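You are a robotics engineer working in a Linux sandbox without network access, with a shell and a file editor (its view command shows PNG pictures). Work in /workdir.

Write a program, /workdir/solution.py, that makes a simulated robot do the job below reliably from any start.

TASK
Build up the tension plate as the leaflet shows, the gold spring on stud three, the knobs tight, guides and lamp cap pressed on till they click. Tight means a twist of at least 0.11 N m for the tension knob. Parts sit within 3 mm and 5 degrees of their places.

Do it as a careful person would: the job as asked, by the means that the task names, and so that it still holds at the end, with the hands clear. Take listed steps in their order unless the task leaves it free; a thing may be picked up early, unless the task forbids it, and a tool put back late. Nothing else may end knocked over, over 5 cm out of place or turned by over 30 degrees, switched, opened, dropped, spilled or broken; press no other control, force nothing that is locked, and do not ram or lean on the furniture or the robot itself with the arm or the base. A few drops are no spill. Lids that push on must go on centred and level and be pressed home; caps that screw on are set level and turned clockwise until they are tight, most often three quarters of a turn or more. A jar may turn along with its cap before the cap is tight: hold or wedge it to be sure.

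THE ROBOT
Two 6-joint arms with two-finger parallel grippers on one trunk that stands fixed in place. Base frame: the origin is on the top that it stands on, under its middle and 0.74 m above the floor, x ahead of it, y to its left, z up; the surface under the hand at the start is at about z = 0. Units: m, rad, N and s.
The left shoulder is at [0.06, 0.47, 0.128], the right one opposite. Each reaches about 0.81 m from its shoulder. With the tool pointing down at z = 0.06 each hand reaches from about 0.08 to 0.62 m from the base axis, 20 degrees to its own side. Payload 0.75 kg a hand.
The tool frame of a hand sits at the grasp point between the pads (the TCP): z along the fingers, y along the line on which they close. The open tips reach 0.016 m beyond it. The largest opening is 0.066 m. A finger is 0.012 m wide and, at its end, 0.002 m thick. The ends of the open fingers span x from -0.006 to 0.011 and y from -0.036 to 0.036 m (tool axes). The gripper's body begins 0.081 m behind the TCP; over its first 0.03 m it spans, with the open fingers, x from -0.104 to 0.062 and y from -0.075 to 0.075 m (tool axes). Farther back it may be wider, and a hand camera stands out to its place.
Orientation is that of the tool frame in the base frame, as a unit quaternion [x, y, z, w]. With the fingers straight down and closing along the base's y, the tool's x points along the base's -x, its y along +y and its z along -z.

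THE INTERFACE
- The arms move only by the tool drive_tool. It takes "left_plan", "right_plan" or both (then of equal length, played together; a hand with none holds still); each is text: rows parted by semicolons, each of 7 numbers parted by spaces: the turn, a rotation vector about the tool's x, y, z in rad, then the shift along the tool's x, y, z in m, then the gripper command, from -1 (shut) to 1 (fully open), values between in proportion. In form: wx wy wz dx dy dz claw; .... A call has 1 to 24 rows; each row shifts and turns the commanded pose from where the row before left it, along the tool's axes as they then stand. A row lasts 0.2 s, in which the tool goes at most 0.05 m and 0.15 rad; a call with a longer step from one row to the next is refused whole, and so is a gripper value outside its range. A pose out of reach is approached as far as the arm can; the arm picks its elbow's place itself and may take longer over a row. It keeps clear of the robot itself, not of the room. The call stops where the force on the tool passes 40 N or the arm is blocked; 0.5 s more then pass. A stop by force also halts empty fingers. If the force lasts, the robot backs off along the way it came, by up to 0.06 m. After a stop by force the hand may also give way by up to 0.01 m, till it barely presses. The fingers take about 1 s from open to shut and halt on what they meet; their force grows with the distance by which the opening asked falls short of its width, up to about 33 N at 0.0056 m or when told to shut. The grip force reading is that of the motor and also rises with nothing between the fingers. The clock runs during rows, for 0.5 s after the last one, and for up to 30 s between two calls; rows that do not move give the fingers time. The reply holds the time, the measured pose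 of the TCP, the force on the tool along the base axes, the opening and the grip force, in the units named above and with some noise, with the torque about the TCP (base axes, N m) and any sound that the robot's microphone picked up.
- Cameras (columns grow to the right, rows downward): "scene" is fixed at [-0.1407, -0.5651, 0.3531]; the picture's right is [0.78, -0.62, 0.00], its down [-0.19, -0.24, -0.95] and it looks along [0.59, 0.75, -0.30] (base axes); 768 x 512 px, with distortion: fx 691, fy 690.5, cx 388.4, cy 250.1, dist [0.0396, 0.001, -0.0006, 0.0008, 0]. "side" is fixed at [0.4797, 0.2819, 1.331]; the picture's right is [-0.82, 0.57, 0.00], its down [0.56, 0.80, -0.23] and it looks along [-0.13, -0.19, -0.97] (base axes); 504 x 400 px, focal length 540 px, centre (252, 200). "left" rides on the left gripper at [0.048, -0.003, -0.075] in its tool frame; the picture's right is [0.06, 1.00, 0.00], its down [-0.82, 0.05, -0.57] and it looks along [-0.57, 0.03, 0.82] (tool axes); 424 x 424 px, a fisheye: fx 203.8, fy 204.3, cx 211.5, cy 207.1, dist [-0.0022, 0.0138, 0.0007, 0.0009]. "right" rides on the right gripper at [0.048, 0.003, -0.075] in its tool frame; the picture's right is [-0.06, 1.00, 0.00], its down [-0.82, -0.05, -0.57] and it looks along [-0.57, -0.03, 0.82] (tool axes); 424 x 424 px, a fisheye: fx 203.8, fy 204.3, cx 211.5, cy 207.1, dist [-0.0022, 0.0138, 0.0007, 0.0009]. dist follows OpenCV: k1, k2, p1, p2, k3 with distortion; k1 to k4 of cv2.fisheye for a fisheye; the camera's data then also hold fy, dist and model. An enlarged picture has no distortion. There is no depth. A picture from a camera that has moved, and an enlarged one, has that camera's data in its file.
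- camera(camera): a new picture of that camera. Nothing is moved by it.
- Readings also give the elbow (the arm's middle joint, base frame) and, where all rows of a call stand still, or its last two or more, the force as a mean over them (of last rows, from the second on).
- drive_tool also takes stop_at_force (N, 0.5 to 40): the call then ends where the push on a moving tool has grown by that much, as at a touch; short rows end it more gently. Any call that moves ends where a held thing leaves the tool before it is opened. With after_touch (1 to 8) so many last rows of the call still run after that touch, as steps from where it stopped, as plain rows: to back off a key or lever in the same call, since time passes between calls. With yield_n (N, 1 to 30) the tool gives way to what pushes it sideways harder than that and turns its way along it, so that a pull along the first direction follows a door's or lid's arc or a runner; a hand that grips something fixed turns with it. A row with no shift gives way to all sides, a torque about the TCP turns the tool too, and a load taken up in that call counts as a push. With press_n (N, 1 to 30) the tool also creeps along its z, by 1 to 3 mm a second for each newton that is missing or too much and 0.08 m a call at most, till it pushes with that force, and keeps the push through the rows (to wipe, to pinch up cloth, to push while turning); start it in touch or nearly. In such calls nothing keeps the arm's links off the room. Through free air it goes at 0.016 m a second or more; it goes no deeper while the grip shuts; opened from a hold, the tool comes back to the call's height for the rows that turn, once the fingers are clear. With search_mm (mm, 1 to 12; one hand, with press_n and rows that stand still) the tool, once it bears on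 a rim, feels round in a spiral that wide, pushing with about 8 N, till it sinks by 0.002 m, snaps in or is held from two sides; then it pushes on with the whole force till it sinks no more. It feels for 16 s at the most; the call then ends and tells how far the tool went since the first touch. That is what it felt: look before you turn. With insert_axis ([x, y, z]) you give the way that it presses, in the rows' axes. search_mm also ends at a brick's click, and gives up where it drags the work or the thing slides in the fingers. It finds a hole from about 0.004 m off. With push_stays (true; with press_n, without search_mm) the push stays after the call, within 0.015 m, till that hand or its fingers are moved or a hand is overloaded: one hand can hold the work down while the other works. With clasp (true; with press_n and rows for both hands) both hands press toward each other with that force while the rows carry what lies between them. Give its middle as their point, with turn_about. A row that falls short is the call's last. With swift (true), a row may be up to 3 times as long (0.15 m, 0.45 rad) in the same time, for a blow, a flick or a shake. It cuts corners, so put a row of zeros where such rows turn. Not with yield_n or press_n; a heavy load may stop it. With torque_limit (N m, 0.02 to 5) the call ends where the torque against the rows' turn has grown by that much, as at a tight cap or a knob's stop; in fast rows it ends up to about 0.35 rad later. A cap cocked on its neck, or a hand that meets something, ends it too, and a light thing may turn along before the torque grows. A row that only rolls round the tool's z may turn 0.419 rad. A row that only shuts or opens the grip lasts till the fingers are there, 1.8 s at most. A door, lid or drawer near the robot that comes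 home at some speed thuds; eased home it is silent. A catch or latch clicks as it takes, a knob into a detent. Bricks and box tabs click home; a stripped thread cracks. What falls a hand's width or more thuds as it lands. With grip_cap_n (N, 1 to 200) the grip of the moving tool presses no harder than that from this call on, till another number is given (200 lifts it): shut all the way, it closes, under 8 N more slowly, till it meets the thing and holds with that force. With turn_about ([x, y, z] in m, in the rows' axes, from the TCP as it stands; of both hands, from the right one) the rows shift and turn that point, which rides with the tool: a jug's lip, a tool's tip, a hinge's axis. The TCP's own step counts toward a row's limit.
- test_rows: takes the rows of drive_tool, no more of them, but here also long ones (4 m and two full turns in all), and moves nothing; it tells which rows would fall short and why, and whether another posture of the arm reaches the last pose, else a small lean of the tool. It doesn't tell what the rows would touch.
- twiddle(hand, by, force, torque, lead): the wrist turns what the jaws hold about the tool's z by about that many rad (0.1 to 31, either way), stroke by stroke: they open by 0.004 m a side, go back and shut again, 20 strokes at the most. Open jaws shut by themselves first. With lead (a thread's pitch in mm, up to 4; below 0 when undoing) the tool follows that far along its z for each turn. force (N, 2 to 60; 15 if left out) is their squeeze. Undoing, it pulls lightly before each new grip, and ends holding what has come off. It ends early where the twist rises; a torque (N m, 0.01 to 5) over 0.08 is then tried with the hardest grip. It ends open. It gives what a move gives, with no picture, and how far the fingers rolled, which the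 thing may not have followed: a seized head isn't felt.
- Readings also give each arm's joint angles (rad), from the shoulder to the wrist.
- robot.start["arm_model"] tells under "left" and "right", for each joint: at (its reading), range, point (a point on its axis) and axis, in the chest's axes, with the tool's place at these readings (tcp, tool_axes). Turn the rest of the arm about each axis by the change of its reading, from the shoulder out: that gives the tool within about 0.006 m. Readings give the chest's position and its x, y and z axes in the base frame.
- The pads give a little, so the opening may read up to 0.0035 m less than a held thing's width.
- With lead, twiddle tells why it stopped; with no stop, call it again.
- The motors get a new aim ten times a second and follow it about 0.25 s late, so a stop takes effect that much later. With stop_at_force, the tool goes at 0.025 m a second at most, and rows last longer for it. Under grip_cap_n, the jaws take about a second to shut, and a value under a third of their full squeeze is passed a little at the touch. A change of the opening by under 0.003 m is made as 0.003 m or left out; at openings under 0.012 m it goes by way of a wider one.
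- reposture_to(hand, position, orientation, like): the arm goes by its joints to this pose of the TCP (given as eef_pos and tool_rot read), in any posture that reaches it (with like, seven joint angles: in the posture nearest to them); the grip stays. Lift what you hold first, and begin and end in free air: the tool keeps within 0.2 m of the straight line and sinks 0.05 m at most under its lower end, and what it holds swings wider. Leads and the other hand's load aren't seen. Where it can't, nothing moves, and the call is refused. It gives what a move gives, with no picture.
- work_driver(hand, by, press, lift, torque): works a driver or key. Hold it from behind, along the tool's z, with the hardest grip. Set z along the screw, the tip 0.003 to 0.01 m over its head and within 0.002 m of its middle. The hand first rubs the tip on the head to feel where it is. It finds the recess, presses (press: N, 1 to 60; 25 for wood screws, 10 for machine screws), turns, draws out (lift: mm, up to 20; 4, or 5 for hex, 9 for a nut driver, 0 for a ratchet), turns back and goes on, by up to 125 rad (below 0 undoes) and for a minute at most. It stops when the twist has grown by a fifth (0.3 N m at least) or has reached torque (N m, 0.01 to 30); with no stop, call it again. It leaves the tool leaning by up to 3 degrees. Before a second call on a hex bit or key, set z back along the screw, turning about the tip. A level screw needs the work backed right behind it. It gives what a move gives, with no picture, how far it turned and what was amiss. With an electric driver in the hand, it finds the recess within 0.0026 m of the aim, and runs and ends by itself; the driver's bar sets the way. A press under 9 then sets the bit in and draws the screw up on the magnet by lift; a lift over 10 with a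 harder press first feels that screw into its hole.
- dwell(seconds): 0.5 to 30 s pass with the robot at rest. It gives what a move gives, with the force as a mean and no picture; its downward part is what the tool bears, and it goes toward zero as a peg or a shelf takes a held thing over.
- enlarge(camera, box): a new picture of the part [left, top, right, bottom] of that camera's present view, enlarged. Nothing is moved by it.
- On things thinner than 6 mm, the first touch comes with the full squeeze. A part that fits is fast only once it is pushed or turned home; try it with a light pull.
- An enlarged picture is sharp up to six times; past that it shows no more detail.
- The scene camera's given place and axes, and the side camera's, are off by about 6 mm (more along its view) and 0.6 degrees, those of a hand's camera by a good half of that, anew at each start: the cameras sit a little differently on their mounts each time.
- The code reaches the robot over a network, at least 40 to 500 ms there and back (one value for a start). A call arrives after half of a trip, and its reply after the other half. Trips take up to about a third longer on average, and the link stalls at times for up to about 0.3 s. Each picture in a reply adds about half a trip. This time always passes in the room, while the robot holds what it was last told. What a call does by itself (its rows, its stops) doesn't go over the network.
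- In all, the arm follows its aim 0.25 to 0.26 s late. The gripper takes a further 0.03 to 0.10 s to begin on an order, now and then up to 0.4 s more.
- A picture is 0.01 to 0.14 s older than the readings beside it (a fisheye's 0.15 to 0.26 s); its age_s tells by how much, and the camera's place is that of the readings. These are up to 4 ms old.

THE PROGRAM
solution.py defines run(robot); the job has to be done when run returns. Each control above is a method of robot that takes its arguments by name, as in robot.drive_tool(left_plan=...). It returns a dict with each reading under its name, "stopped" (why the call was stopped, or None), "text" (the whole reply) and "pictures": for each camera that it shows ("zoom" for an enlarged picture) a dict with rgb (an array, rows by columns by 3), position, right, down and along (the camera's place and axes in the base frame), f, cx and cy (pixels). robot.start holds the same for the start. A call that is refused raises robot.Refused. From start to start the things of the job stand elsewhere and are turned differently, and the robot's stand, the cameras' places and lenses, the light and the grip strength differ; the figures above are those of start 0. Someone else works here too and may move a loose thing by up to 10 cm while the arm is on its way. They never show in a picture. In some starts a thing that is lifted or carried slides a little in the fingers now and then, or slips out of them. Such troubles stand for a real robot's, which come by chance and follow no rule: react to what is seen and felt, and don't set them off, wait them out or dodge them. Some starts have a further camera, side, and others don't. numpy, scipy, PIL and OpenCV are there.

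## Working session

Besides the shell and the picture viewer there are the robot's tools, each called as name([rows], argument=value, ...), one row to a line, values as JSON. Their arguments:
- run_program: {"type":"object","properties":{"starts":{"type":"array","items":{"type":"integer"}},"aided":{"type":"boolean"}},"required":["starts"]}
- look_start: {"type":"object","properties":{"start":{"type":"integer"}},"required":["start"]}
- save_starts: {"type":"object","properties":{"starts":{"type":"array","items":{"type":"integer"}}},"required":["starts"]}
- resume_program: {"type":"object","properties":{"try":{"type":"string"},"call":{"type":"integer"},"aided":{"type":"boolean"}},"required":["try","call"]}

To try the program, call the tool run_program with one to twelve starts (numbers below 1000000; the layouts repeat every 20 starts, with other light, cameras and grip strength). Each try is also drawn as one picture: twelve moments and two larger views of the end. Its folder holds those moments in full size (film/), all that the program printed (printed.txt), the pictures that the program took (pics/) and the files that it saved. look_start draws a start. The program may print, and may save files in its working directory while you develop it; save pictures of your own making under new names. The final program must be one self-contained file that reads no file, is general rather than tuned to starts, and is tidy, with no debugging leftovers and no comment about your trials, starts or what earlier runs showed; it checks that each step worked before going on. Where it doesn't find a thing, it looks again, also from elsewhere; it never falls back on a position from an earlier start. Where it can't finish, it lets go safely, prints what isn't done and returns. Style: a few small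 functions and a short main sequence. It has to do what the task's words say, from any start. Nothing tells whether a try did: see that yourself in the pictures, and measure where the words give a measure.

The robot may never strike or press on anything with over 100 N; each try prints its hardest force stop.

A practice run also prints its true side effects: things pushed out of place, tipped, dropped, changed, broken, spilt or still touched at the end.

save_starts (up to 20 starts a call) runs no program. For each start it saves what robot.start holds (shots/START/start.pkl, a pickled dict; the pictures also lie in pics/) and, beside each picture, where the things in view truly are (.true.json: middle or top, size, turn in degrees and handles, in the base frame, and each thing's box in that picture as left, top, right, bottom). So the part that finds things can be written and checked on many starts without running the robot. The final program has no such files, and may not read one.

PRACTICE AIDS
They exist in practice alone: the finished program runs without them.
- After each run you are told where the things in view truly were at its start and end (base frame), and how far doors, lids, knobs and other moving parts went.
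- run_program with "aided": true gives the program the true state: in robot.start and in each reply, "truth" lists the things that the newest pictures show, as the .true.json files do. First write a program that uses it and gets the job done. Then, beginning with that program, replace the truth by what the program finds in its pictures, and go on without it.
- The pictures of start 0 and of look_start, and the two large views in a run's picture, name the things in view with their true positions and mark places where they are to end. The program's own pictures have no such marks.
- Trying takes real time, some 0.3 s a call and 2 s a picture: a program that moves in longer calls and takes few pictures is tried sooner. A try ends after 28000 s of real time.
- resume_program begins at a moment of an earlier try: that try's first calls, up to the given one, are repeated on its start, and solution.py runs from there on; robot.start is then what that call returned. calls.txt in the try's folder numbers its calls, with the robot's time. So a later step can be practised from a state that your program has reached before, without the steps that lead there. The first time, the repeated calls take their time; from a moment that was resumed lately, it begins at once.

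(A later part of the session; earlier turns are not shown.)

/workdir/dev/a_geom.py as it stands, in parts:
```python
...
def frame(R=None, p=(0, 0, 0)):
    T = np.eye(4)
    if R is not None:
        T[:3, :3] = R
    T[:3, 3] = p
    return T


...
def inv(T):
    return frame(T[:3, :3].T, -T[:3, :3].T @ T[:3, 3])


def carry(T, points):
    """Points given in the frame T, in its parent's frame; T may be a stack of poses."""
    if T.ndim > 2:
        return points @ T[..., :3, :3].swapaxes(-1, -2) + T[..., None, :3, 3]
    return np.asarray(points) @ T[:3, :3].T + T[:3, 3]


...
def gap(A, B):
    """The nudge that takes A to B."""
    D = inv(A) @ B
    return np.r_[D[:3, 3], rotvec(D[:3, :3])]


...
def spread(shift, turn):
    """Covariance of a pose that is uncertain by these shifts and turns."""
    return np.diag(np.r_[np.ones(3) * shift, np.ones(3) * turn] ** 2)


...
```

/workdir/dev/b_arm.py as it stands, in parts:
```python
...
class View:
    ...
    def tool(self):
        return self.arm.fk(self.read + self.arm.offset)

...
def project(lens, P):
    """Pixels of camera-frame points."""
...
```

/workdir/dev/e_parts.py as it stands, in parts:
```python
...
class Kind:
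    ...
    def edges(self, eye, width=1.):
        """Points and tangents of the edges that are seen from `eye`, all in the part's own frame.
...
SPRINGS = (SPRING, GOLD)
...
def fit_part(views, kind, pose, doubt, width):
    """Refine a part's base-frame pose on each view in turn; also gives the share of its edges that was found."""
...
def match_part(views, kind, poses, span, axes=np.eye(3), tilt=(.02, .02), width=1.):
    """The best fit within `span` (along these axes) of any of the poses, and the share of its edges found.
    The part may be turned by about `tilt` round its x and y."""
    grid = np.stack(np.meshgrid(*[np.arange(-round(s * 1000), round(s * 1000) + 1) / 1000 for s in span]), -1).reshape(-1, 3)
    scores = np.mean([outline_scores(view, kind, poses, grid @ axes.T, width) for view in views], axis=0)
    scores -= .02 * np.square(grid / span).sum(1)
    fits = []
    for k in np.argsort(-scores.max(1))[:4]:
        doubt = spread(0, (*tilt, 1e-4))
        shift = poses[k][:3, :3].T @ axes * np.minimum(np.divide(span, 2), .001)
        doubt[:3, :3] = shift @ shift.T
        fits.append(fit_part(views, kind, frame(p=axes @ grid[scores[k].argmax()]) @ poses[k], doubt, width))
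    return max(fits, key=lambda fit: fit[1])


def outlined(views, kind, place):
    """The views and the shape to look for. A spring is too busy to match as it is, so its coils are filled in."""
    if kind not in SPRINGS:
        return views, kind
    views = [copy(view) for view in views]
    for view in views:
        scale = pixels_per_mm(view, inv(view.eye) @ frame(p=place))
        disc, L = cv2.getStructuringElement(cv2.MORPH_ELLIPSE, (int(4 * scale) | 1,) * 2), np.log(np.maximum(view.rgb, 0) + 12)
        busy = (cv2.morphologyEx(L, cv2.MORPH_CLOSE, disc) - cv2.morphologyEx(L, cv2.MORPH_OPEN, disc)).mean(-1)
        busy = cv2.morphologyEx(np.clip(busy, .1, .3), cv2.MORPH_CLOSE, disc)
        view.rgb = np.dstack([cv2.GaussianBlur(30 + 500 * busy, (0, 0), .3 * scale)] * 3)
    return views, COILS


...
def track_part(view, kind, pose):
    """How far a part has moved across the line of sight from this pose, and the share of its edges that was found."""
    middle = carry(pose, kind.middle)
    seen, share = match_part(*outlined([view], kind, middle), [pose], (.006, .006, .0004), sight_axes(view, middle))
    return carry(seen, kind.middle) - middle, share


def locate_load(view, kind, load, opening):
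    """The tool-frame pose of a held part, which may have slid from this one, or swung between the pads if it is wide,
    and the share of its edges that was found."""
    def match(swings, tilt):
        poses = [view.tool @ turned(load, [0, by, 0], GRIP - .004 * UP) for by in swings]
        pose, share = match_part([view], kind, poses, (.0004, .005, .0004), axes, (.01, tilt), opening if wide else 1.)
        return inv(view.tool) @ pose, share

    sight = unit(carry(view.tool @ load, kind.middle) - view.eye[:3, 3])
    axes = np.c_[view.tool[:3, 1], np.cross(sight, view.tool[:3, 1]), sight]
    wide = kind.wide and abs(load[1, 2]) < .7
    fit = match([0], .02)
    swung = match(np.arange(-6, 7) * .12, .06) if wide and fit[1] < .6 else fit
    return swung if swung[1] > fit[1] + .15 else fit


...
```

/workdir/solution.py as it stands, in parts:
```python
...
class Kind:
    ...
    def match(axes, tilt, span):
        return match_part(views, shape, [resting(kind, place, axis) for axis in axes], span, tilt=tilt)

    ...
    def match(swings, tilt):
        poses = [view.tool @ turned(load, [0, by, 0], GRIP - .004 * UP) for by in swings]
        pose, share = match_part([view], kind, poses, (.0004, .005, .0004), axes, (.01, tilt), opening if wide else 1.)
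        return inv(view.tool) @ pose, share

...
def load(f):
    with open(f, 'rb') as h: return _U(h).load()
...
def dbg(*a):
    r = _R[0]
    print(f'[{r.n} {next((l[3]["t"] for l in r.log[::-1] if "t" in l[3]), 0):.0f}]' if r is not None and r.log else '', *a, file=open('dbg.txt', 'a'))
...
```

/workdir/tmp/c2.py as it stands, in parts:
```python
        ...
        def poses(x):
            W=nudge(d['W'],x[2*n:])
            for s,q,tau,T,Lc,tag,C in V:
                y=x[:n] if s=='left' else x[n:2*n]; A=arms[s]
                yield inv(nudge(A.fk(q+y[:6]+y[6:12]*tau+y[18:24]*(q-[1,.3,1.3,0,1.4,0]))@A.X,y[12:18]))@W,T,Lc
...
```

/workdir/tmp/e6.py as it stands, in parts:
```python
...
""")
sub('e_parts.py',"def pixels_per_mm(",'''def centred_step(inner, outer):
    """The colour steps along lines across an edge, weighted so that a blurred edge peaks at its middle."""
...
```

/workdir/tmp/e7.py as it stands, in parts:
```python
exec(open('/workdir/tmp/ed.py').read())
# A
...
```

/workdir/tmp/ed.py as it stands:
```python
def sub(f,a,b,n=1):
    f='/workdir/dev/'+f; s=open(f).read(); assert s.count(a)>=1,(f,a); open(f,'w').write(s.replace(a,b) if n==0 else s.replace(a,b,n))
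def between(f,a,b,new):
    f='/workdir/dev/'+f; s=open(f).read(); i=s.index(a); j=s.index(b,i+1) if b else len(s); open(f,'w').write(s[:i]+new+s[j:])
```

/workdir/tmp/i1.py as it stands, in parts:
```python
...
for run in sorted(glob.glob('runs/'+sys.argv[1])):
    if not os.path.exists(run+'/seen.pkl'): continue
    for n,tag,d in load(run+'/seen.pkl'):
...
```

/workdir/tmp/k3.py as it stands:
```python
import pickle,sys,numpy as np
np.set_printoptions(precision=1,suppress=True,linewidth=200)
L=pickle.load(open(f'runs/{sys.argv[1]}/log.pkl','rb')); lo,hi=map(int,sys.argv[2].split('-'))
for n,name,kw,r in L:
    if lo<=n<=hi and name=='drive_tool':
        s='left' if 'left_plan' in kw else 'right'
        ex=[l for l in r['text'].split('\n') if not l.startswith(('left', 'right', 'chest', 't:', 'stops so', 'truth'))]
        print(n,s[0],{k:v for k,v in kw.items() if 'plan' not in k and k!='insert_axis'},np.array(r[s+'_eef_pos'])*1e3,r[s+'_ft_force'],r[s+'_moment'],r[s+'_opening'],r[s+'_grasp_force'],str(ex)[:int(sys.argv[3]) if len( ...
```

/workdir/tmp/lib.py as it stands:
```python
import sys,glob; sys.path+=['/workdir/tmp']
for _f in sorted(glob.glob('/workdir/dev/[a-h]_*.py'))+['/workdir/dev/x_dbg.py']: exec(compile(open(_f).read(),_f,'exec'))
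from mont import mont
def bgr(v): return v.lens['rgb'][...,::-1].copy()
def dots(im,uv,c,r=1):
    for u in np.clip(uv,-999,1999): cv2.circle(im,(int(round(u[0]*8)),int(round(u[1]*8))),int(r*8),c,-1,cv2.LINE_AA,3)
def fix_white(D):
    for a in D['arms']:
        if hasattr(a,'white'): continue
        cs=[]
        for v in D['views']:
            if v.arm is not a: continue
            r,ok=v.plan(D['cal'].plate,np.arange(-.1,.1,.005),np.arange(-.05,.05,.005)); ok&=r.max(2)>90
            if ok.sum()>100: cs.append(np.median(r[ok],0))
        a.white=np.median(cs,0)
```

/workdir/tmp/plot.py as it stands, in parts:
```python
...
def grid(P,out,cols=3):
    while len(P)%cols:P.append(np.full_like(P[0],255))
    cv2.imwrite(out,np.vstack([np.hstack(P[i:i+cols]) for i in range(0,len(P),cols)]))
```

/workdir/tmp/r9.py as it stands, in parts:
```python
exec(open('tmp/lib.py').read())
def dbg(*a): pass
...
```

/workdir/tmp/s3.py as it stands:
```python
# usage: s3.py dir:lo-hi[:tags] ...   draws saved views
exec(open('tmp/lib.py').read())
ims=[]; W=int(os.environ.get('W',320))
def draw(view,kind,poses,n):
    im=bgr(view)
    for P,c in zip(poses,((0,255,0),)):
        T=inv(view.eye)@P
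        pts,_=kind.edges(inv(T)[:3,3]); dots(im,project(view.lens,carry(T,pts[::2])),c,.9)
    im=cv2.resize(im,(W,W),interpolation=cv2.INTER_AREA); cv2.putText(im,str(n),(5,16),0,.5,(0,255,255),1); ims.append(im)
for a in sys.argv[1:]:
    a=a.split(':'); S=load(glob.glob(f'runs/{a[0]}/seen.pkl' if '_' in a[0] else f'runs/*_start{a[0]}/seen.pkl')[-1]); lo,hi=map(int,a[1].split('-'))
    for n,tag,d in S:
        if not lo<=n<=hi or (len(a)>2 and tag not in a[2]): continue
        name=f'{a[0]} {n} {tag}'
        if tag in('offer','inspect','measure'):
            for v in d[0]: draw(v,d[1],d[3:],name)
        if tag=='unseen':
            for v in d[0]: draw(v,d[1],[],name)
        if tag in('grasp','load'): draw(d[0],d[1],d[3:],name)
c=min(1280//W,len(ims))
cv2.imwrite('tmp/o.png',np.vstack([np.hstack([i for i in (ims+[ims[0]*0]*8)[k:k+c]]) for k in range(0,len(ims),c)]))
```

```bash
cd /workdir && cp -r dev tmp/dev_bak7 && cp solution.py tmp/solution_033.py && cat > tmp/chk.py <<'EOF'
# chk.py RUNGLOB: clicks, twists, final inspections per run
import sys,glob,pickle,re,numpy as np
for run in sorted(glob.glob('runs/'+sys.argv[1])):
    L=pickle.load(open(run+'/log.pkl','rb')); txt=open(run+'/dbg.txt').read().split('\n')
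    heard=[(n,str(r.get('heard'))) for n,name,kw,r in L if r.get('heard')]
    step=None; out=[]; last=None; lo=0
    for l in txt:
        m=re.match(r'\[(\d+) ',l)
        if not m: continue
        n=int(m[1])
        if 'inspect' in l and '[' in l[8:]:
            v=re.findall(r'\[([^\]]*)\]',l)[1].split(); last=(v,l.split()[-1])
        if ' twist' in l: out.append('tw'+re.findall(r'\[([^\]]*)\]',l)[1].split()[-1])
        if ' press ' in l: force=l.split()[3]
        if 'DONE; next' in l:
            if step and ('guide' in step or 'cap' in step): out.append(f"{step.split()[1][0]}:z{last[0][2]},F{force},{'CLICK' if any(lo<k<=n and 'snap' in h for k,h in heard) else 'noclick'}")
            elif step and 'knob' in step: out.append('z'+last[0][2])
            step=l.split('next ')[1].split(' real')[0]; lo=n
    print(run[5:],' '.join(out),'| other sounds',[(n,h[:30]) for n,h in heard if 'snap' not in h], 'BUG' if any('BUG' in l for l in txt) else '')
EOF
python3 tmp/chk.py '033_*'
```

```text
033_start220 tw0.17 z-6.27 tw0.23 z-5.93 tw0.2 z-5.71 g:z-0.5,F36,CLICK g:z0.02,F23,CLICK g:z-0.08,F28,CLICK c:z1.34,F23,CLICK | other sounds [] 
033_start221 tw0.25 z-5.6 tw0.25 z-4.66 tw0.23 z-5.22 g:z-0.16,F32,CLICK g:z-0.81,F23,CLICK g:z-0.98,F18,CLICK c:z0.72,F23,CLICK | other sounds [] 
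033_start223 tw0.23 z-5.46 tw0.24 z-5.11 tw0.19 z-5.63 g:z-0.58,F18,CLICK g:z-0.72,F18,CLICK g:z-0.78,F28,CLICK c:z0.42,F28,CLICK | other sounds [] 
033_start225 tw0.25 z-5.5 tw0.27 z-5.17 tw0.28 z-5.72 g:z-0.61,F23,CLICK g:z-1.13,F28,CLICK g:z-0.89,F18,CLICK c:z1.71,F28,CLICK | other sounds [] 
033_start228 tw0.23 z-5.84 tw0.19 z-5.76 tw0.18 z-5.67 g:z-0.66,F28,CLICK g:z1.22,F28,CLICK g:z-0.14,F28,CLICK c:z1.99,F28,CLICK | other sounds [] 
033_start229 tw0.17 z-5.58 tw0.18 z-5.4 tw0.22 z-5.13 g:z-0.63,F23,CLICK g:z-0.6,F28,CLICK g:z-0.43,F18,CLICK c:z0.73,F23,CLICK | other sounds [] 
033_start231 tw0.27 z-5.18 tw0.24 z-5.68 tw0.24 z-5.6 g:z0.72,F18,CLICK g:z0.37,F18,CLICK g:z-0.05,F23,CLICK c:z1.37,F18,CLICK | other sounds [] 
033_start232 tw0.23 z-5.62 tw0.24 z-4.59 tw0.18 z-5.04 g:z-0.59,F28,CLICK g:z0.99,F18,CLICK g:z-0.58,F23,CLICK c:z0.53,F28,CLICK | other sounds [] 
033_start235 tw0.21 z-5.1 tw0.23 z-5.99 tw0.2 z-4.98 g:z0.03,F23,CLICK g:z0.64,F23,CLICK g:z0.47,F23,CLICK c:z1.01,F28,CLICK | other sounds [] 
033_start236 tw0.26 z-5.55 tw0.19 z-5.3 tw0.23 z-4.64 g:z-0.81,F40,CLICK g:z0.06,F23,CLICK g:z-0.33,F23,CLICK c:z1.38,F28,CLICK | other sounds [] 
033_start238 tw0.21 z-6.33 tw0.2 z-5.86 tw0.18 z-5.89 g:z-0.93,F32,CLICK g:z-1.26,F28,CLICK g:z-0.44,F28,CLICK c:z2.2,F28,CLICK | other sounds [] 
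033_start239 tw0.21 z-4.79 tw0.2 z-4.6 tw0.25 z-4.78 g:z-0.02,F23,CLICK g:z0.32,F23,CLICK g:z-0.29,F28,CLICK c:z1.3,F23,CLICK | other sounds [] 
```

View /workdir/runs/033_start221/film.png

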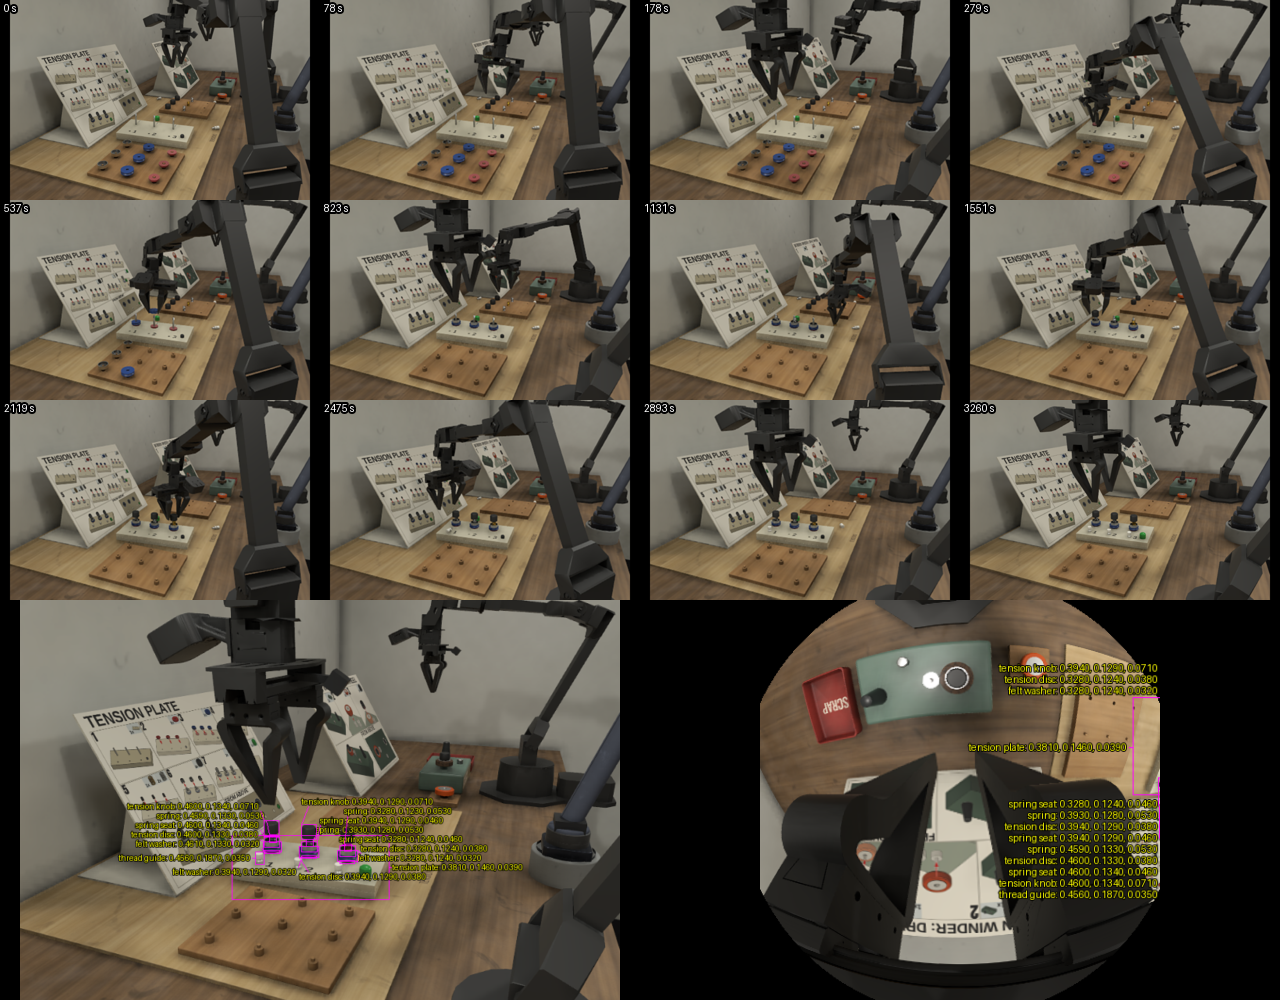

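```bash
cd /workdir && show(){ grep -v -e ' plate \[' -e ' fits' -e ' tone' runs/033_start$1/dbg.txt | grep -B$3 -A$4 -m$5 "TROUBLE $2" | cut -c1-170; echo ----; }; show 223 'tension knob' 9 8 1; show 225 'thread' 16 5 2; show 221 'thread' 18 8 2; show 221 'tension' 5 3 1
```

```text
[684 1350]    stroke 1 rise -1.4 q6 -2.62 [ 0.9  -3.2   0.3   0.08 -0.04  0.01] 0.0234 False
[688 1364]    stroke 2 rise -2.3 q6 -2.63 [-1.2   0.9  -0.7   0.02 -0.01  0.02] 0.0224 False
[692 1379]    stroke 3 rise -3.1 q6 -2.62 [ 1.2  -0.5  -0.4  -0.03 -0.05  0.01] 0.0234 False
[696 1393]    stroke 4 rise -4.0 q6 -2.63 [ 0.4   0.3  -0.7   0.05 -0.05  0.06] 0.0224 False
[700 1409]    stroke 5 rise -4.8 q6 -2.62 [ 1.3   0.1   0.1   0.08 -0.03  0.01] 0.0227 False
[710 1427]     centred [1.53 2.26 0.54] [-0.55 -0.15 -0.32]
[712 1434]    stroke 6 rise -5.7 q6 -2.62 [ 1.3   1.3   0.1  -0.03 -0.06  0.08] 0.0224 False
[716 1447]    stroke 7 rise -6.0 q6 1.14 [ 0.2   0.    0.   -0.02  0.01  0.  ] 0.0 stopped in row 6 (left hand): the held thing left the tool; the comman
[726 1464]     centred [-11.73  -6.44   2.18] [ 1.11 -2.04  5.23]
[726 1464] TROUBLE tension knob on stud 1 the fingers do not get round the knob 
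[738 1492]   inspect tension knob left [ 0.76 -0.31 -5.58  0.3   0.04 -0.  ] 0.72
[738 1492]   tighten left lean 0.0 stretch 0.522
[749 1515]     centred [ 0.67  0.   36.72] [ 1.16 -0.33  0.75]
[751 1519]    stroke 0 rise -5.6 q6 2.51 [ 2.4  -4.    0.4  -0.04 -0.02 -0.09] 0.0217 stopped in row 3 (left hand): the torque grew by the amount asked; the
[758 1531]    twist 0.03 [0.   0.2  0.23]
[767 1548]   inspect tension knob left [ 0.78 -0.24 -5.46  0.31  0.03 -0.  ] 0.7
[767 1548] DONE; next tension knob on stud 2 real 2296 cpu 59
[775 1568] measured tension knob spot [ 415.69 -231.82   28.  ] middle [ 412.98 -235.14   29.54] axis [0. 0. 1.] 0.68
----
[1129 2189]   insert left cost 0.4 stretch 0.516 lean 1
[1135 2198]    load thread guide [ 4.68  0.16 29.2 ] change [-0.16 -0.01 -0.08 -0.11  0.73  0.  ] 0.49 0.0114
[1140 2206]    felt [ 4.82  2.51 -1.69] []
[1146 2215]    gate [ 0.22 -0.6   1.81] tilt [ 1.27 -0.17]
[1149 2218]    down [ 0.25  0.36 -3.39] of 9.2 [-1.5, 3.5, 8.8] []
[1150 2220]    press 8 [407.25 117.47  24.21] [ 0.8  -1.4   8.7  -0.01  0.05 -0.07] []
[1151 2222]    press 13 [407.25 117.48  24.21] [-0.7  -0.1   9.8   0.01  0.1  -0.03] []
[1152 2224]    press 18 [407.49 117.57  22.82] [ 0.3  -0.3  18.2   0.    0.05 -0.03] []
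[1153 2226]    press 23 [407.72 117.8   19.02] [ 3.1  -1.3  16.2  -0.03 -0.01  0.01] ['heard: snap']
[1162 2238]   inspect thread guide left [-0.46  0.42 -0.61 -1.56  0.7  -0.  ] 0.74
[1162 2238] DONE; next thread guide in hole 2 real 3518 cpu 83
[1170 2258] measured thread guide spot [471.13 -52.68  13.  ] middle [469.42 -52.17  12.73] axis [ 0.7  -0.72 -0.  ] 0.74
[1170 2258]  route 5.2 right -90 left 0 least 5.2
[1172 2263]   grasp right lean 15 stretch 0.537 moved [ 0.08  0.25 -0.06] 0.58
[1176 2269]    at [ 3.5   3.39 12.27] STOP
[1181 2276]    at [ 2.91  2.78 13.05] STOP
[1181 2276] TROUBLE thread guide in hole 2 the fingers did not get round the thread guide 
[1192 2297]   inspect thread guide left [-2.75  1.59  4.23 -0.   -0.07 -0.  ] 0.06
[1226 2360] parts 7 cap:217,82 guide:175,169 guide:260,-567 guide:260,-598 guide:470,-53 spring:357,260 guide:261,-396
[1233 2374] measured thread guide spot [175.06 168.65  13.  ] middle [174.21 169.98   5.53] axis [-0.66 -0.75 -0.  ] 0.56
[1233 2374]  route 13.5 right -70 left 0 least 0.0
[1237 2392]  relay 12 7.0 left 3 -175 [-0.5   0.87  0.    0.15 -0.05  0.01]
--
[1335 2601]    gate [-0.29 -0.2   0.9 ] tilt [-1.02  0.4 ]
[1337 2603]    down [-0.14 -0.49 -0.07] of 9.2 [1.0, 0.7, 9.8] []
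[1338 2605]    down [-0.13 -0.54 -0.15] of 9.2 [1.3, 0.2, 8.5] []
[1339 2622]    down [-0.25  0.21 -1.08] of 9.2 [6.0, -3.3, 5.3] ['the left tool went since the first touch: [-0.0008, 0.0011, -0.0012]']
[1343 2626]    load thread guide [ 3.47  0.15 32.57] change [ 0.2  -0.02  0.08  0.04 -0.01  0.  ] 0.4 0.0114
[1347 2633]    felt [ 2.72  3.48 -1.5 ] []
[1353 2641]    gate [ 0.24 -0.26  1.72] tilt [-0.67  0.64]
[1356 2645]    down [ 5.3  -3.12 -1.25] of 9.2 [2.2, -0.8, 17.6] []
[1357 2647]    down [ 2.15 -0.75 -1.35] of 9.2 [2.5, -1.3, 7.1] []
[1358 2664]    down [-2.57  2.06 -4.52] of 9.2 [-4.4, 1.0, 4.1] ['the left tool went since the first touch: [-0.0039, 0.0022, -0.0032]']
[1359 2666]    press 8 [420.   183.42  24.65] [ 1.8  -0.6   8.8   0.03  0.18  0.  ] []
[1360 2668]    press 13 [420.1  183.42  24.55] [ 0.2  -0.4  12.5   0.14  0.3   0.  ] []
[1361 2670]    press 18 [421.55 182.25  22.71] [ 4.7  -3.3  15.5   0.13  0.22  0.02] []
[1362 2672]    press 23 [424.18 181.06  17.25] [ 2.9  -2.8  16.2   0.06  0.13  0.04] []
[1363 2673]    press 28 [425.42 180.41  14.97] [ 4.6  -3.1  26.2   0.16  0.2  -0.1 ] []
[1372 2686]   inspect thread guide left [ 0.61 -0.21  2.72 -0.44  0.49 -0.  ] 0.16
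[1372 2686] TROUBLE thread guide in hole 2 the thread guide is not in its place 
[1383 2709]   inspect thread guide left [ 0.55 -1.79 -3.61  0.16  0.22 -0.  ] 0.2
[1417 2774] parts 5 cap:217,84 guide:419,184 guide:261,-567 guide:471,-54 guide:261,-598
[1424 2788] measured thread guide spot [418.81 183.8   36.  ] middle [419.14 184.59  35.75] axis [ 0.88 -0.48  0.  ] 0.75
[1424 2788]  route inf left -180 right -180 least 0.0
[1428 2804]  relay 12 7.0 left 2 -90 [0.5  0.87 0.   0.13 0.04 0.01]
----
[1179 2265]   grasp left lean 18 stretch 0.492 moved [-0.72  0.41  0.15] 0.83
[1185 2272]    at [-0.06 -0.96 -0.09] False
[1191 2287]    load thread guide [ 1.93 -0.14 26.81] change [ 0.83 -0.14  0.47  0.56 -0.22  0.  ] 0.15 0.0141
[1191 2287]   insert left cost 0.7 stretch 0.516 lean 0
[1198 2302]    load thread guide [ 2.88 -0.01 27.35] change [-0.12 -0.01 -0.08  0.09 -0.4   0.  ] 0.08 0.0115
[1203 2309]    felt [-2.7   0.27  2.01] []
[1210 2318]    gate [-0.19 -0.    0.96] tilt [ 0.44 -0.12]
[1212 2320]    down [ 0.78  0.96 -0.62] of 9.2 [-2.6, 2.5, 10.7] []
[1213 2322]    down [ 0.88  0.96 -0.72] of 9.2 [-0.3, 0.3, 5.9] []
[1214 2339]    down [-1.52 -0.26 -3.83] of 9.2 [-3.4, -3.5, 8.6] ['the left tool went since the first touch: [-0.0022, -0.0005, -0.0028]']
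[1215 2341]    press 8 [461.33 181.23  23.5 ] [ 0.5  -0.5   6.2  -0.04 -0.08  0.  ] []
[1216 2343]    press 13 [461.29 181.21  23.59] [-0.1   0.   11.8   0.01 -0.02  0.02] []
[1217 2345]    press 18 [461.33 181.17  23.71] [-1.    0.7  15.8  -0.06 -0.06  0.03] []
[1218 2346]    press 23 [461.37 181.18  23.73] [ 0.4  -0.3  21.3  -0.13 -0.19  0.02] []
[1219 2348]    press 28 [461.62 181.4   23.35] [-0.9   1.1  27.2  -0.03 -0.04 -0.02] []
[1220 2350]    press 32 [461.93 183.91  19.56] [-0.1   0.   28.   -0.06 -0.23 -0.02] []
[1221 2352]    press 36 [461.73 183.96  17.76] [ 1.3  -1.2  33.1  -0.22 -0.33  0.04] []
[1232 2370]   inspect thread guide left [-0.63  0.91 -2.51 -0.46  0.43  0.  ] 0.16
[1232 2370] TROUBLE thread guide in hole 1 the thread guide is not in its place 
[1245 2400]   inspect thread guide left [-0.51  0.96 -3.07 -0.15 -0.1  -0.  ] 0.15
[1279 2461] parts 4 guide:257,-267 cap:435,6 guide:463,183 guide:516,-234
[1286 2475] measured thread guide spot [463.5  182.87  36.  ] middle [462.84 182.12  34.76] axis [0.24 0.97 0.  ] 0.75
[1286 2475]  route inf left -180 right -180 least 0.0
[1290 2491]  relay 12 7.0 left 2 -90 [-0.5   0.87  0.    0.15  0.05  0.01]
[1292 2498]   grasp left lean 0 stretch 0.505 moved [-0.01  2.57  0.94] 0.17
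[1292 2498] TROUBLE thread guide in hole 1 the thread guide is no longer where it was 
[1305 2527]   inspect thread guide left [-0.67  1.06 -2.76 -0.06 -0.02 -0.  ] 0.16
[1339 2585] parts 4 guide:257,-267 cap:434,6 guide:463,183 guide:517,-234
[1346 2599] measured thread guide spot [462.95 183.14  36.  ] middle [462.73 182.03  34.9 ] axis [0.24 0.97 0.  ] 0.75
[1346 2599]  route inf left -180 right -180 least 0.0
[1350 2615]  relay 12 7.0 left 2 -90 [-0.5   0.87  0.    0.16  0.03  0.01]
[1352 2622]   grasp left lean 0 stretch 0.505 moved [-0.14  2.5   0.89] 0.21
[1358 2629]    at [-0.81  1.04 -1.15] False
[1361 2633]    load thread guide [29.81  0.   12.63] change [ 1.39  0.   -2.9  -1.38  0.56  0.  ] 0.78 0.0115
----
[699 1226]    touch [286.9    6.92   5.18] [-0.4, -0.6, 0.5] STOP
[700 1227]    touch [287.24   7.49   5.16] [1.1, -0.4, -0.9] STOP
[710 1250] measured tension knob spot [287.08   7.37  14.41] middle [286.48   7.45  14.83] axis [0. 0. 1.] 0.75
[710 1250]  route 2.3 left 0 left 0 least 1.6
[712 1255]   grasp left lean 0 stretch 0.523 moved [ 1.   -1.95 -0.42] 0.0
[712 1255] TROUBLE tension knob on stud 1 the tension knob is no longer where it was 
[725 1285]   inspect tension knob left [-1.44 -0.67 -4.17  0.19 -1.59  0.01] 0.16
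[759 1344] parts 8 guide:257,-266 knob:350,-38 guide:211,17 knob:420,-216 knob:421,-157 cap:435,6 guide:516,-234 spring:219,-385
[765 1355] measured tension knob spot [350.2  -38.12  28.  ] middle [351.76 -36.66  14.44] axis [0. 0. 1.] 0.61
----
```

```bash
cd /workdir && for f in runs/03[23]_*/dbg.txt; do awk -v f=$(dirname $f) '/DONE; next/{k=($0 ~ /next thread guide/)} k&&/ load /{ld=$(NF-1)} k&&/ felt| down|inspect thread/{s=""; if (match($0,/touch: \[[^]]*\]/)) s=substr($0,RSTART+7,RLENGTH-7); gsub(/\[(\x27|").*/,""); printf "%s", ($0 ~ / felt/ ? "\n" substr(f,15) " " $1 " ld" ld : ""); $1="";$2=""; if($0 ~ /inspect/){ if(!seen) printf " | I %s", $NF; seen=1 } else {seen=0; sub(/of [0-9.]*/,""); sub(/\[\]/,""); sub(/felt|down/,""); printf "|%s%s", $0,s}}' $f; done | sed 's/  */ /g' | cut -c1-210; python3 tmp/k3.py 033_start225 1344-1358 60;  python3 tmp/s3.py 033_start221:1175-1235 033_start221:1286-1293 033_start225:1320-1372
```

```text
210 [1112 ld0.54| [-2.48 -3.77 -0.91] | [-0.89 -0.46 -3.16] [-3.5, 2.6, 8.5] | I 0.74
210 [1211 ld0.37| [ 4.28 -4.66 3.85] | [ 0.32 -1.62 3.64] [-1.1, 3.9, 13.0] | [ 0.31 -1.72 3.75] [-0.6, 1.7, 5.6] | [-1.03 -1.63 -1.67] [0.2, -0.1, 0.4][-0.0017, 0.0006, -0.0052]
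210 [1231 ld0.35| [ 4.73 -3.2 1.91] | [ 0.33 -1.46 -0.4 ] [-0.4, 2.2, 10.8] | [ 0.33 -1.46 -0.4 ] [0.2, -0.2, 7.1] | [-0.26 -0.69 -5.82] [-5.5, 8.3, 10.2][-0.0003, 0.0006, -0.0053] | I 0.72
210 [1311 ld0.63| [-4.24 1.46 1.53] | [-0.4 0.29 -4.27] [-2.7, 5.3, 13.2] | I 0.68
220 [1175 ld0.38| [ 6.47 -5.12 -0.79] | [ 0.05 -0.32 -3.73] [-2.3, 4.1, 9.4] | I 0.54
220 [1276 ld0.56| [ 5.57 -3.07 2.39] | [ 0.42 -1.63 -0.32] [0.8, -0.2, 7.7] | [ 0.49 -1.64 -0.34] [0.6, -0.5, 6.1] | [-0.26 -0.48 -5.33] [-0.2, 0.8, 0.2][-0.0017, 0.0018, -0.0051] | I 0.57
220 [1352 ld0.46| [-4.22 -1.17 2.28] | [-0.42 0.48 -3.49] [-5.2, 3.6, 10.4] | I 0.6
221 [1203 ld0.08| [-2.7 0.27 2.01] | [ 0.78 0.96 -0.62] [-2.6, 2.5, 10.7] | [ 0.88 0.96 -0.72] [-0.3, 0.3, 5.9] | [-1.52 -0.26 -3.83] [-3.4, -3.5, 8.6][-0.0022, -0.0005, -0.0028] | I 0.16
221 [1424 ld0.46| [-3.95 0.32 -0.63] | [ 0.04 -0.08 -4.48] [-0.5, 1.1, 11.9] | I 0.84
221 [1535 ld0.46| [-4.94 0.69 -0.24] | [-0.18 -0.55 -4.59] [1.1, 0.3, 0.0] | I 0.69
221 [1613 ld0.41| [-5.41 0.72 0.25] | [ 0.17 -0.06 -5.63] [-1.5, 1.7, 10.7] | I 0.74
223 [1079 ld0.58| [-4.19 0.92 -0.41] | [ 0.04 -0.42 -5.23] [-2.3, 4.1, 11.4] | I 0.56
223 [1155 ld0.51| [-4.58 0.73 -0.5 ] | [-0.24 0.77 -5.35] [-3.2, 6.4, 12.2] | I 0.6
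223 [1230 ld0.49| [-4. 2.33 0.86] | [ 0.34 0.44 -5.04] [-0.2, 7.0, 13.9] | I 0.53
225 [1140 ld0.49| [ 4.82 2.51 -1.69] | [ 0.25 0.36 -3.39] [-1.5, 3.5, 8.8] | I 0.74
225 [1309 ld0.25| [1.98 3.43 3.48] | [ 4.04 -3.31 2.37] [-1.1, 1.5, 20.1] | [ 2.79 -1.02 0.1 ] [1.0, -0.4, 5.9] | [ 2.4 -1.12 -0.93] [-4.8, 4.6, 8.5][0.0002, -0.0002, -0.0013]
225 [1329 ld0.38| [4.14 3.93 2.32] | [-0.14 -0.49 -0.07] [1.0, 0.7, 9.8] | [-0.13 -0.54 -0.15] [1.3, 0.2, 8.5] | [-0.25 0.21 -1.08] [6.0, -3.3, 5.3][-0.0008, 0.0011, -0.0012]
225 [1347 ld0.4| [ 2.72 3.48 -1.5 ] | [ 5.3 -3.12 -1.25] [2.2, -0.8, 17.6] | [ 2.15 -0.75 -1.35] [2.5, -1.3, 7.1] | [-2.57 2.06 -4.52] [-4.4, 1.0, 4.1][-0.0039, 0.0022, -0.0032] | I 0.16
225 [1496 ld0.63| [ 1.34 5. -0.47] | [ 0.94 0.01 -4.34] [-0.8, 2.9, 11.3] | I 0.76
225 [1615 ld0.73| [ 0.68 5.33 -0.32] | [ 0.56 0.14 -4.49] [-0.7, -0.1, 8.8] | I 0.75
228 [1154 ld0.35| [3.48 6.53 2.43] | [-0.11 -0.03 -4.19] [-0.4, -1.8, 9.0] | I 0.67
228 [1260 ld0.64| [ 6.71 5.26 -1.65] | [ 0.39 -0.64 -1.27] [-0.6, -1.2, 0.7]| [ 0.73 -0.55 -2.23] [-2.5, -3.9, 6.7] | I 0.47
228 [1334 ld0.69| [ 1.73 -3.3 0.58] | [ 2.18 -0.77 -0.13] [-0.5, 0.6, 10.1] | [ 2.23 -0.75 -0.14] [0.3, -0.3, 7.8] | [ 0.85 -1.17 -4.14] [0.6, 0.7, 2.3][-0.001, -0.0008, -0.0039] | I 0.68
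229 [1139 ld0.43| [ 4.74 -4.79 0.34] | [ 0.27 -0.77 -4.36] [-1.3, 3.8, 11.1] | I 0.65
229 [1214 ld0.5| [-5.22 0.2 0.45] | [ 0.06 -0.17 -4.47] [-3.5, 3.7, 13.5] | I 0.73
229 [1289 ld0.32| [ 3.31 -3.21 2.84] | [ 0.87 0.06 -4.9 ] [-0.5, 2.0, 10.2] | I 0.64
231 [1129 ld0.61| [-1.64 -4.38 -1.76] | [ 0.17 0.21 -5.87] [-3.9, 1.4, 13.7] | I 0.79
231 [1231 ld0.56| [ 0.84 5.79 -0.5 ] | [ 0.56 -0.38 -6. ] [0.3, -0.3, 0.0] | I 0.69
231 [1304 ld0.63| [ 0.74 -4.97 1.88] | [0.5 0.48 0.21] [-1.4, 1.4, -0.5]| [ 0.62 0.14 -2.99] [-2.8, 5.0, 6.8] | I 0.67
232 [1216 ld0.5| [ 6.26 -4.08 -1.76] | [ 0.08 -0.14 -4.2 ] [-0.6, 2.3, 11.3] | I 0.57
232 [1289 ld0.63| [ 5.83 2.08 -0.86] | [ 0.27 0.28 -3.35] [-1.7, -7.3, 6.0] | I 0.79
232 [1395 ld0.56| [ 7.68 -2.4 0.38] | [ 0.28 -0.84 -4.09] [-0.7, 2.3, 8.7] | I 0.69
235 [1143 ld0.63| [-1.66 -4.22 -0.76] | [ 0.46 0. -5.93] [-1.5, 0.5, 0.4] | I 0.67
235 [1224 ld0.81| [-0.41 -6.15 -1.53] | [ 0.33 -0.15 -4.43] [-2.8, 2.6, 9.6] | I 0.69
235 [1298 ld0.59| [ 2.64 -6.66 0.07] | [ 0.03 -1.25 -0.01] [0.0, 0.4, 0.6]| [ 0.85 -2.84 -0.01] [0.0, -0.1, 5.1] | [-0.68 0.15 -4.44] [0.0, 0.1, -0.1][-0.002, 0.0035, -0.0047] | I 0.57
236 [1074 ld0.65| [-4.51 2.44 1.14] | [-0.02 0.55 -5.75] [0.1, 0.4, 0.7] | I 0.56
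236 [1177 ld0.5| [ 5.38 6.37 -0.98] | [ 0.27 1.55 -3.91] [-0.5, -7.9, 10.7] | I 0.74
236 [1280 ld0.49| [4.62 0.59 0.9 ] | [ 0.94 -0.35 -5.09] [0.2, 0.4, 0.1] | I 0.72
238 [1084 ld0.67| [-0.02 -4.45 2.95] | [ 0.02 -0.55 -2.84] [-2.8, 0.6, 10.8] | I 0.68
238 [1161 ld0.73| [-1.72 -4.48 0.38] | [-0.03 0.04 -5.2 ] [-0.3, 0.5, 0.3] | I 0.65
238 [1237 ld0.55| [ 0.36 -6.2 1.97] | [ 0.5 -0.12 -4.26] [0.1, -0.2, -0.5] | I 0.57
239 [1089 ld0.38| [-3.74 0.19 2.54] | [-0.32 -0.07 -4.48] [-4.8, 2.1, 12.3] | I 0.71
239 [1168 ld0.5| [-4.9 0.71 -0.85] | [-0.37 -0. -5.06] [-6.4, 2.4, 13.4] | I 0.63
239 [1246 ld0.46| [-5.21 0.52 -0.2 ] | [-0.66 0.02 -5.08] [-0.3, 0.1, 0.3] | I 0.62
1344 l {'stop_at_force': 8} [424.7 186.5  77. ] [-1.5, 0.0, -0.2] [0.04, 0.01, 0.02] 0.0114 32.4 []
1345 l {'stop_at_force': 8} [425.7 188.2  70.6] [-0.3, -0.3, 0.5] [0.02, 0.01, -0.01] 0.0114 33.8 []
1346 l {'stop_at_force': 8} [423.9 190.7  64.4] [0.9, -1.5, 0.6] [0.02, 0.0, -0.01] 0.0114 33.7 []
1347 l {'press_n': 4} [424.3 190.5  60.8] [0.2, -1.1, 4.2] [-0.04, -0.04, 0.01] 0.0114 33.2 []
1348 l {} [421.1 193.8  66.9] [0.2, 1.0, 0.3] [-0.01, -0.01, 0.0] 0.0114 33.0 []
1349 l {} [424.7 191.   73.7] [-0.9, 1.2, 0.6] [0.0, 0.0, 0.01] 0.0114 33.5 []
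1350 l {} [424.5 187.   73.8] [-0.4, 1.1, -1.1] [0.03, 0.07, 0.01] 0.0114 33.1 []
1351 l {} [426.4 183.5  71.9] [-0.5, -0.3, 1.2] [-0.02, 0.06, -0.02] 0.0114 32.9 []
1352 l {} [422.2 186.6  62.5] [0.5, -0.3, 4.2] [-0.01, 0.09, -0.03] 0.0114 32.8 []
1353 l {} [422.2 186.6  62.5] [1.9, -1.1, 6.7] [0.04, 0.09, -0.03] 0.0114 32.8 []
1354 l {'stop_at_force': 8} [422.1 186.6  62.5] [-0.3, -0.6, 9.9] [0.09, 0.2, -0.01] 0.0114 33.1 []
1355 l {'stop_at_force': 8} [423.8 185.7  61.4] [-0.4, 0.3, 14.2] [0.16, 0.22, -0.02] 0.0114 33.1 []
1356 l {'stop_at_force': 8} [425.9 184.4  59.3] [2.2, -0.8, 17.6] [0.15, 0.25, -0.05] 0.0114 32.8 []
1357 l {'press_n': 6} [423.3 186.5  59.3] [2.5, -1.3, 7.1] [-0.07, -0.05, -0.04] 0.0114 33.2 []
1358 l {'press_n': 6, 'search_mm': 3} [419.6 188.7  56.3] [-4.4, 1.0, 4.1] [0.05, 0.08, 0.04] 0.0114 33.3 ['the left tool went since the first touch: [-0.0039, 0.0022
```

View /workdir/tmp/o.png

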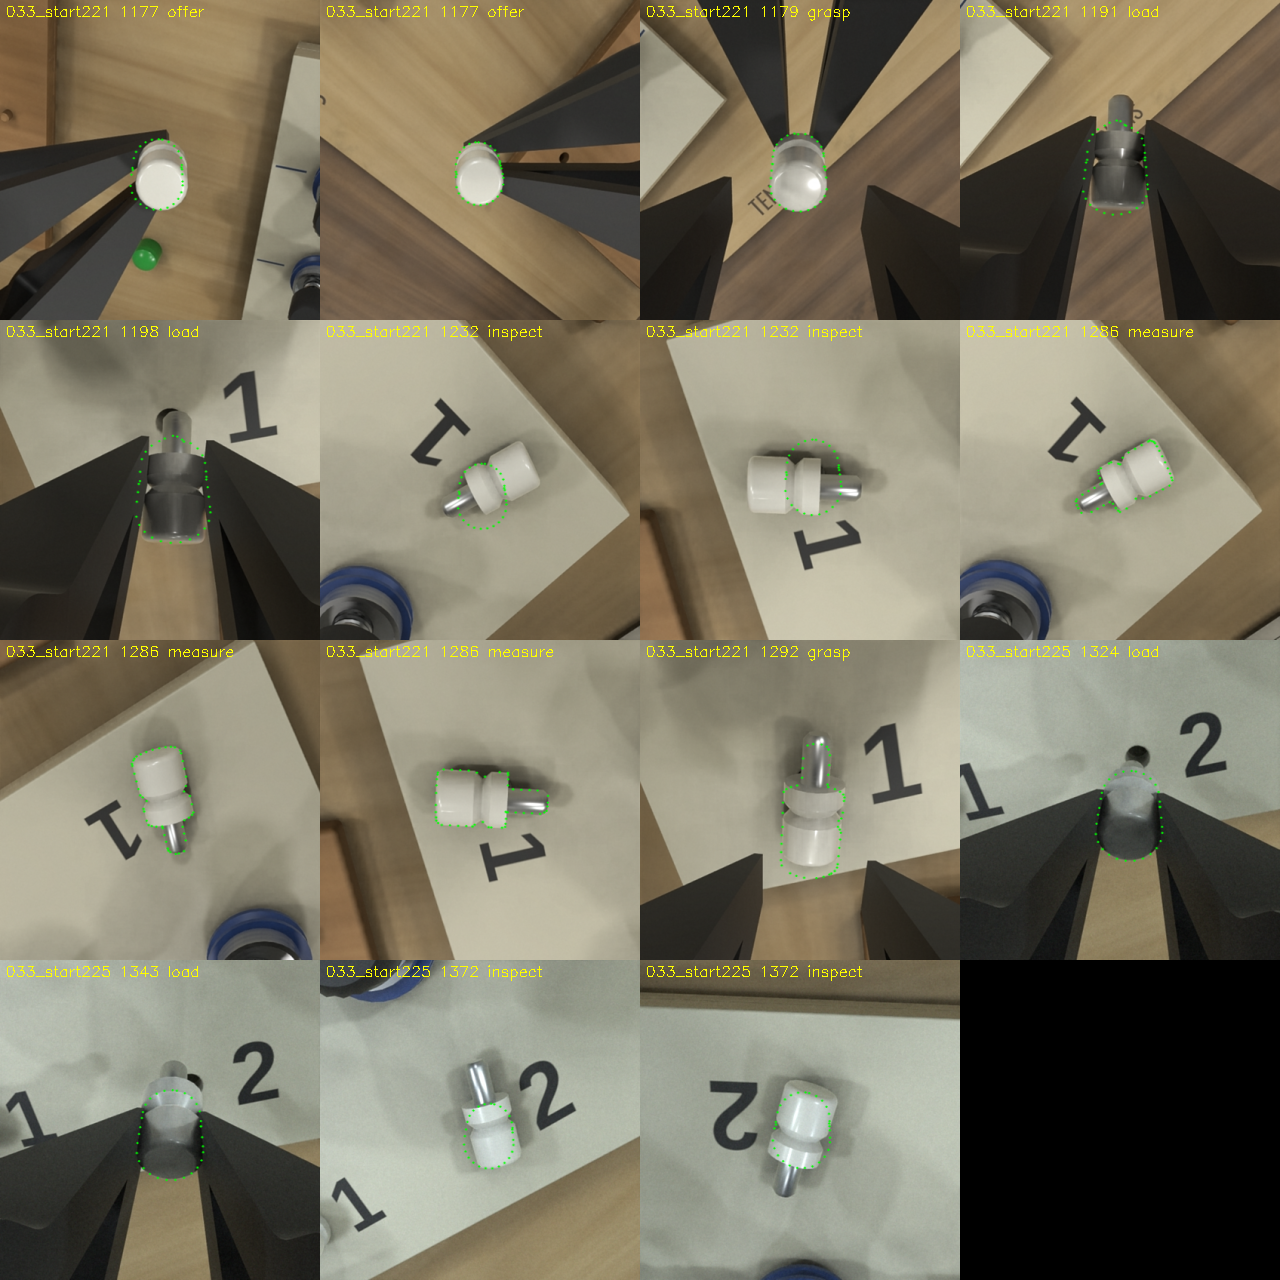

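```bash
cd /workdir && cat > tmp/e8.py <<'EOF'
exec(open('/workdir/tmp/ed.py').read())
between('e_parts.py', "    fits = []\n    for k in np.argsort", "def outlined(", '''    fits = []
    for k in np.resize(np.argsort(-scores.max(1)), 4):
        doubt, best = spread(0, (*tilt, 1e-4)), grid[scores[k].argmax()]
        shift = poses[k][:3, :3].T @ axes * np.minimum(np.divide(span, 2), .001)
        doubt[:3, :3] = shift @ shift.T
        fits.append(fit_part(views, kind, frame(p=axes @ best) @ poses[k], doubt, width))
        scores[k, np.linalg.norm(grid - best, axis=1) < .0019] -= 1
    return max(fits, key=lambda fit: fit[1] - .1 * (fit is not fits[0] and len(poses) == 1))


''')
sub('e_parts.py', "which may have slid from this one, or swung between the pads if it is wide,", "which may have slid from this one or swung between the pads,")
sub('e_parts.py', '''    wide = kind.wide and abs(load[1, 2]) < .7
    fit = match([0], .02)
    swung = match(np.arange(-6, 7) * .12, .06) if wide and fit[1] < .6 else fit
''', '''    across = abs(load[1, 2]) < .7
    fit = match([0], .02)
    swung = match(np.arange(-6, 7) * .12, .06) if across and kind not in SPRINGS and fit[1] < .6 else fit
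''')
sub('e_parts.py', "opening if wide else 1.)", "opening if across and kind.wide else 1.)")
EOF
python3 tmp/e8.py; cat > tmp/i2.py <<'EOF'
exec(open('tmp/lib.py').read())
def dbg(*a): pass
import collections,re
st=collections.defaultdict(list); ims=[]
def draw(view,kind,poses,n):
    im=bgr(view)
    for P,c in zip(poses,((0,0,255),(0,255,0))):
        T=inv(view.eye)@P; pts,_=kind.edges(inv(T)[:3,3]); dots(im,project(view.lens,carry(T,pts[::2])),c,1.1)
    im=cv2.resize(im,(210,210),interpolation=cv2.INTER_AREA); cv2.putText(im,n,(2,12),0,.4,(0,255,255),1); ims.append(im)
for run in sorted(glob.glob('runs/'+sys.argv[1])):
    L={n:r for n,_,_,r in pickle.load(open(run+'/log.pkl','rb'))}
    old={}
    for l in open(run+'/dbg.txt'):
        m=re.match(r'\[(\d+) ',l)
        if ' load ' in l: old[int(m[1]),'load']=float(l.split()[-2])
        if ' grasp ' in l: old[int(m[1]),'grasp']=float(l.split()[-1])
    for n,tag,d in load(run+'/seen.pkl'):
        if tag not in sys.argv[2]: continue
        view,kind,prior,res=d
        if tag=='load':
            ld,sh=locate_load(view,kind,inv(view.tool)@prior,L[n][view.arm.side+'_opening']); new=view.tool@ld
        else:
            by,sh=track_part(view,kind,prior); new=frame(p=by)@prior
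        g=gap(res,new); st[tag,kind.name].append((old[n,tag],sh))
        if np.linalg.norm(g[:3])>.0008 or np.linalg.norm(g[3:])>.05 or (sh<.3 and kind not in SPRINGS):
            print(run[14:],n,tag,kind.name,old[n,tag],round(sh,2),g*[1e3,1e3,1e3,57,57,57]); draw(view,kind,(res,new),f'{run[14:]} {n} {old[n,tag]} {sh:.2f}')
for k,v in st.items(): print(k,len(v),np.percentile(v,[0,10,50],axis=0).T.ravel())
if ims:
    k=min(len(ims),30); ims+=[ims[0]*0]*6; cv2.imwrite(f'tmp/o_{sys.argv[2]}.png',np.vstack([np.hstack(ims[i:i+6]) for i in range(0,k,6)]))
EOF
(python3 tmp/i2.py '033_*' load > tmp/i2a.txt 2>&1 & python3 tmp/i2.py '033_*' grasp > tmp/i2b.txt 2>&1; wait); cat tmp/i2a.txt tmp/i2b.txt | cut -c1-150
```

```text
Traceback (most recent call last):
  File "/workdir/tmp/i2.py", line 21, in <module>
    ld,sh=locate_load(view,kind,inv(view.tool)@prior,L[n][view.arm.side+'_opening']); new=view.tool@ld
                                                     ~~~~^^^^^^^^^^^^^^^^^^^^^^^^^^
KeyError: 'left_opening'
221 712 grasp tension knob 0.0 0.0 [0. 0. 0. 0. 0. 0.]
221 1292 grasp thread guide 0.17 0.48 [ 1.07 -0.05 -2.31  0.    0.    0.  ]
221 1352 grasp thread guide 0.21 0.46 [ 1.01  0.01 -2.19  0.    0.    0.  ]
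228 1191 grasp thread guide 0.29 0.29 [0. 0. 0. 0. 0. 0.]
('grasp', 'felt washer') 36 [0.8  0.83 0.86 0.8  0.83 0.86]
('grasp', 'tension disc') 36 [0.67 0.72 0.78 0.67 0.72 0.78]
('grasp', 'spring seat') 36 [0.71 0.78 0.84 0.71 0.78 0.84]
('grasp', 'silver spring') 32 [0.49 0.57 0.7  0.49 0.57 0.71]
('grasp', 'gold spring') 18 [0.42 0.74 0.85 0.42 0.73 0.86]
('grasp', 'tension knob') 56 [0.   0.59 0.68 0.   0.6  0.68]
('grasp', 'thread guide') 92 [0.17 0.55 0.72 0.29 0.55 0.72]
('grasp', 'lamp cap') 14 [0.32 0.57 0.85 0.32 0.57 0.85]
```

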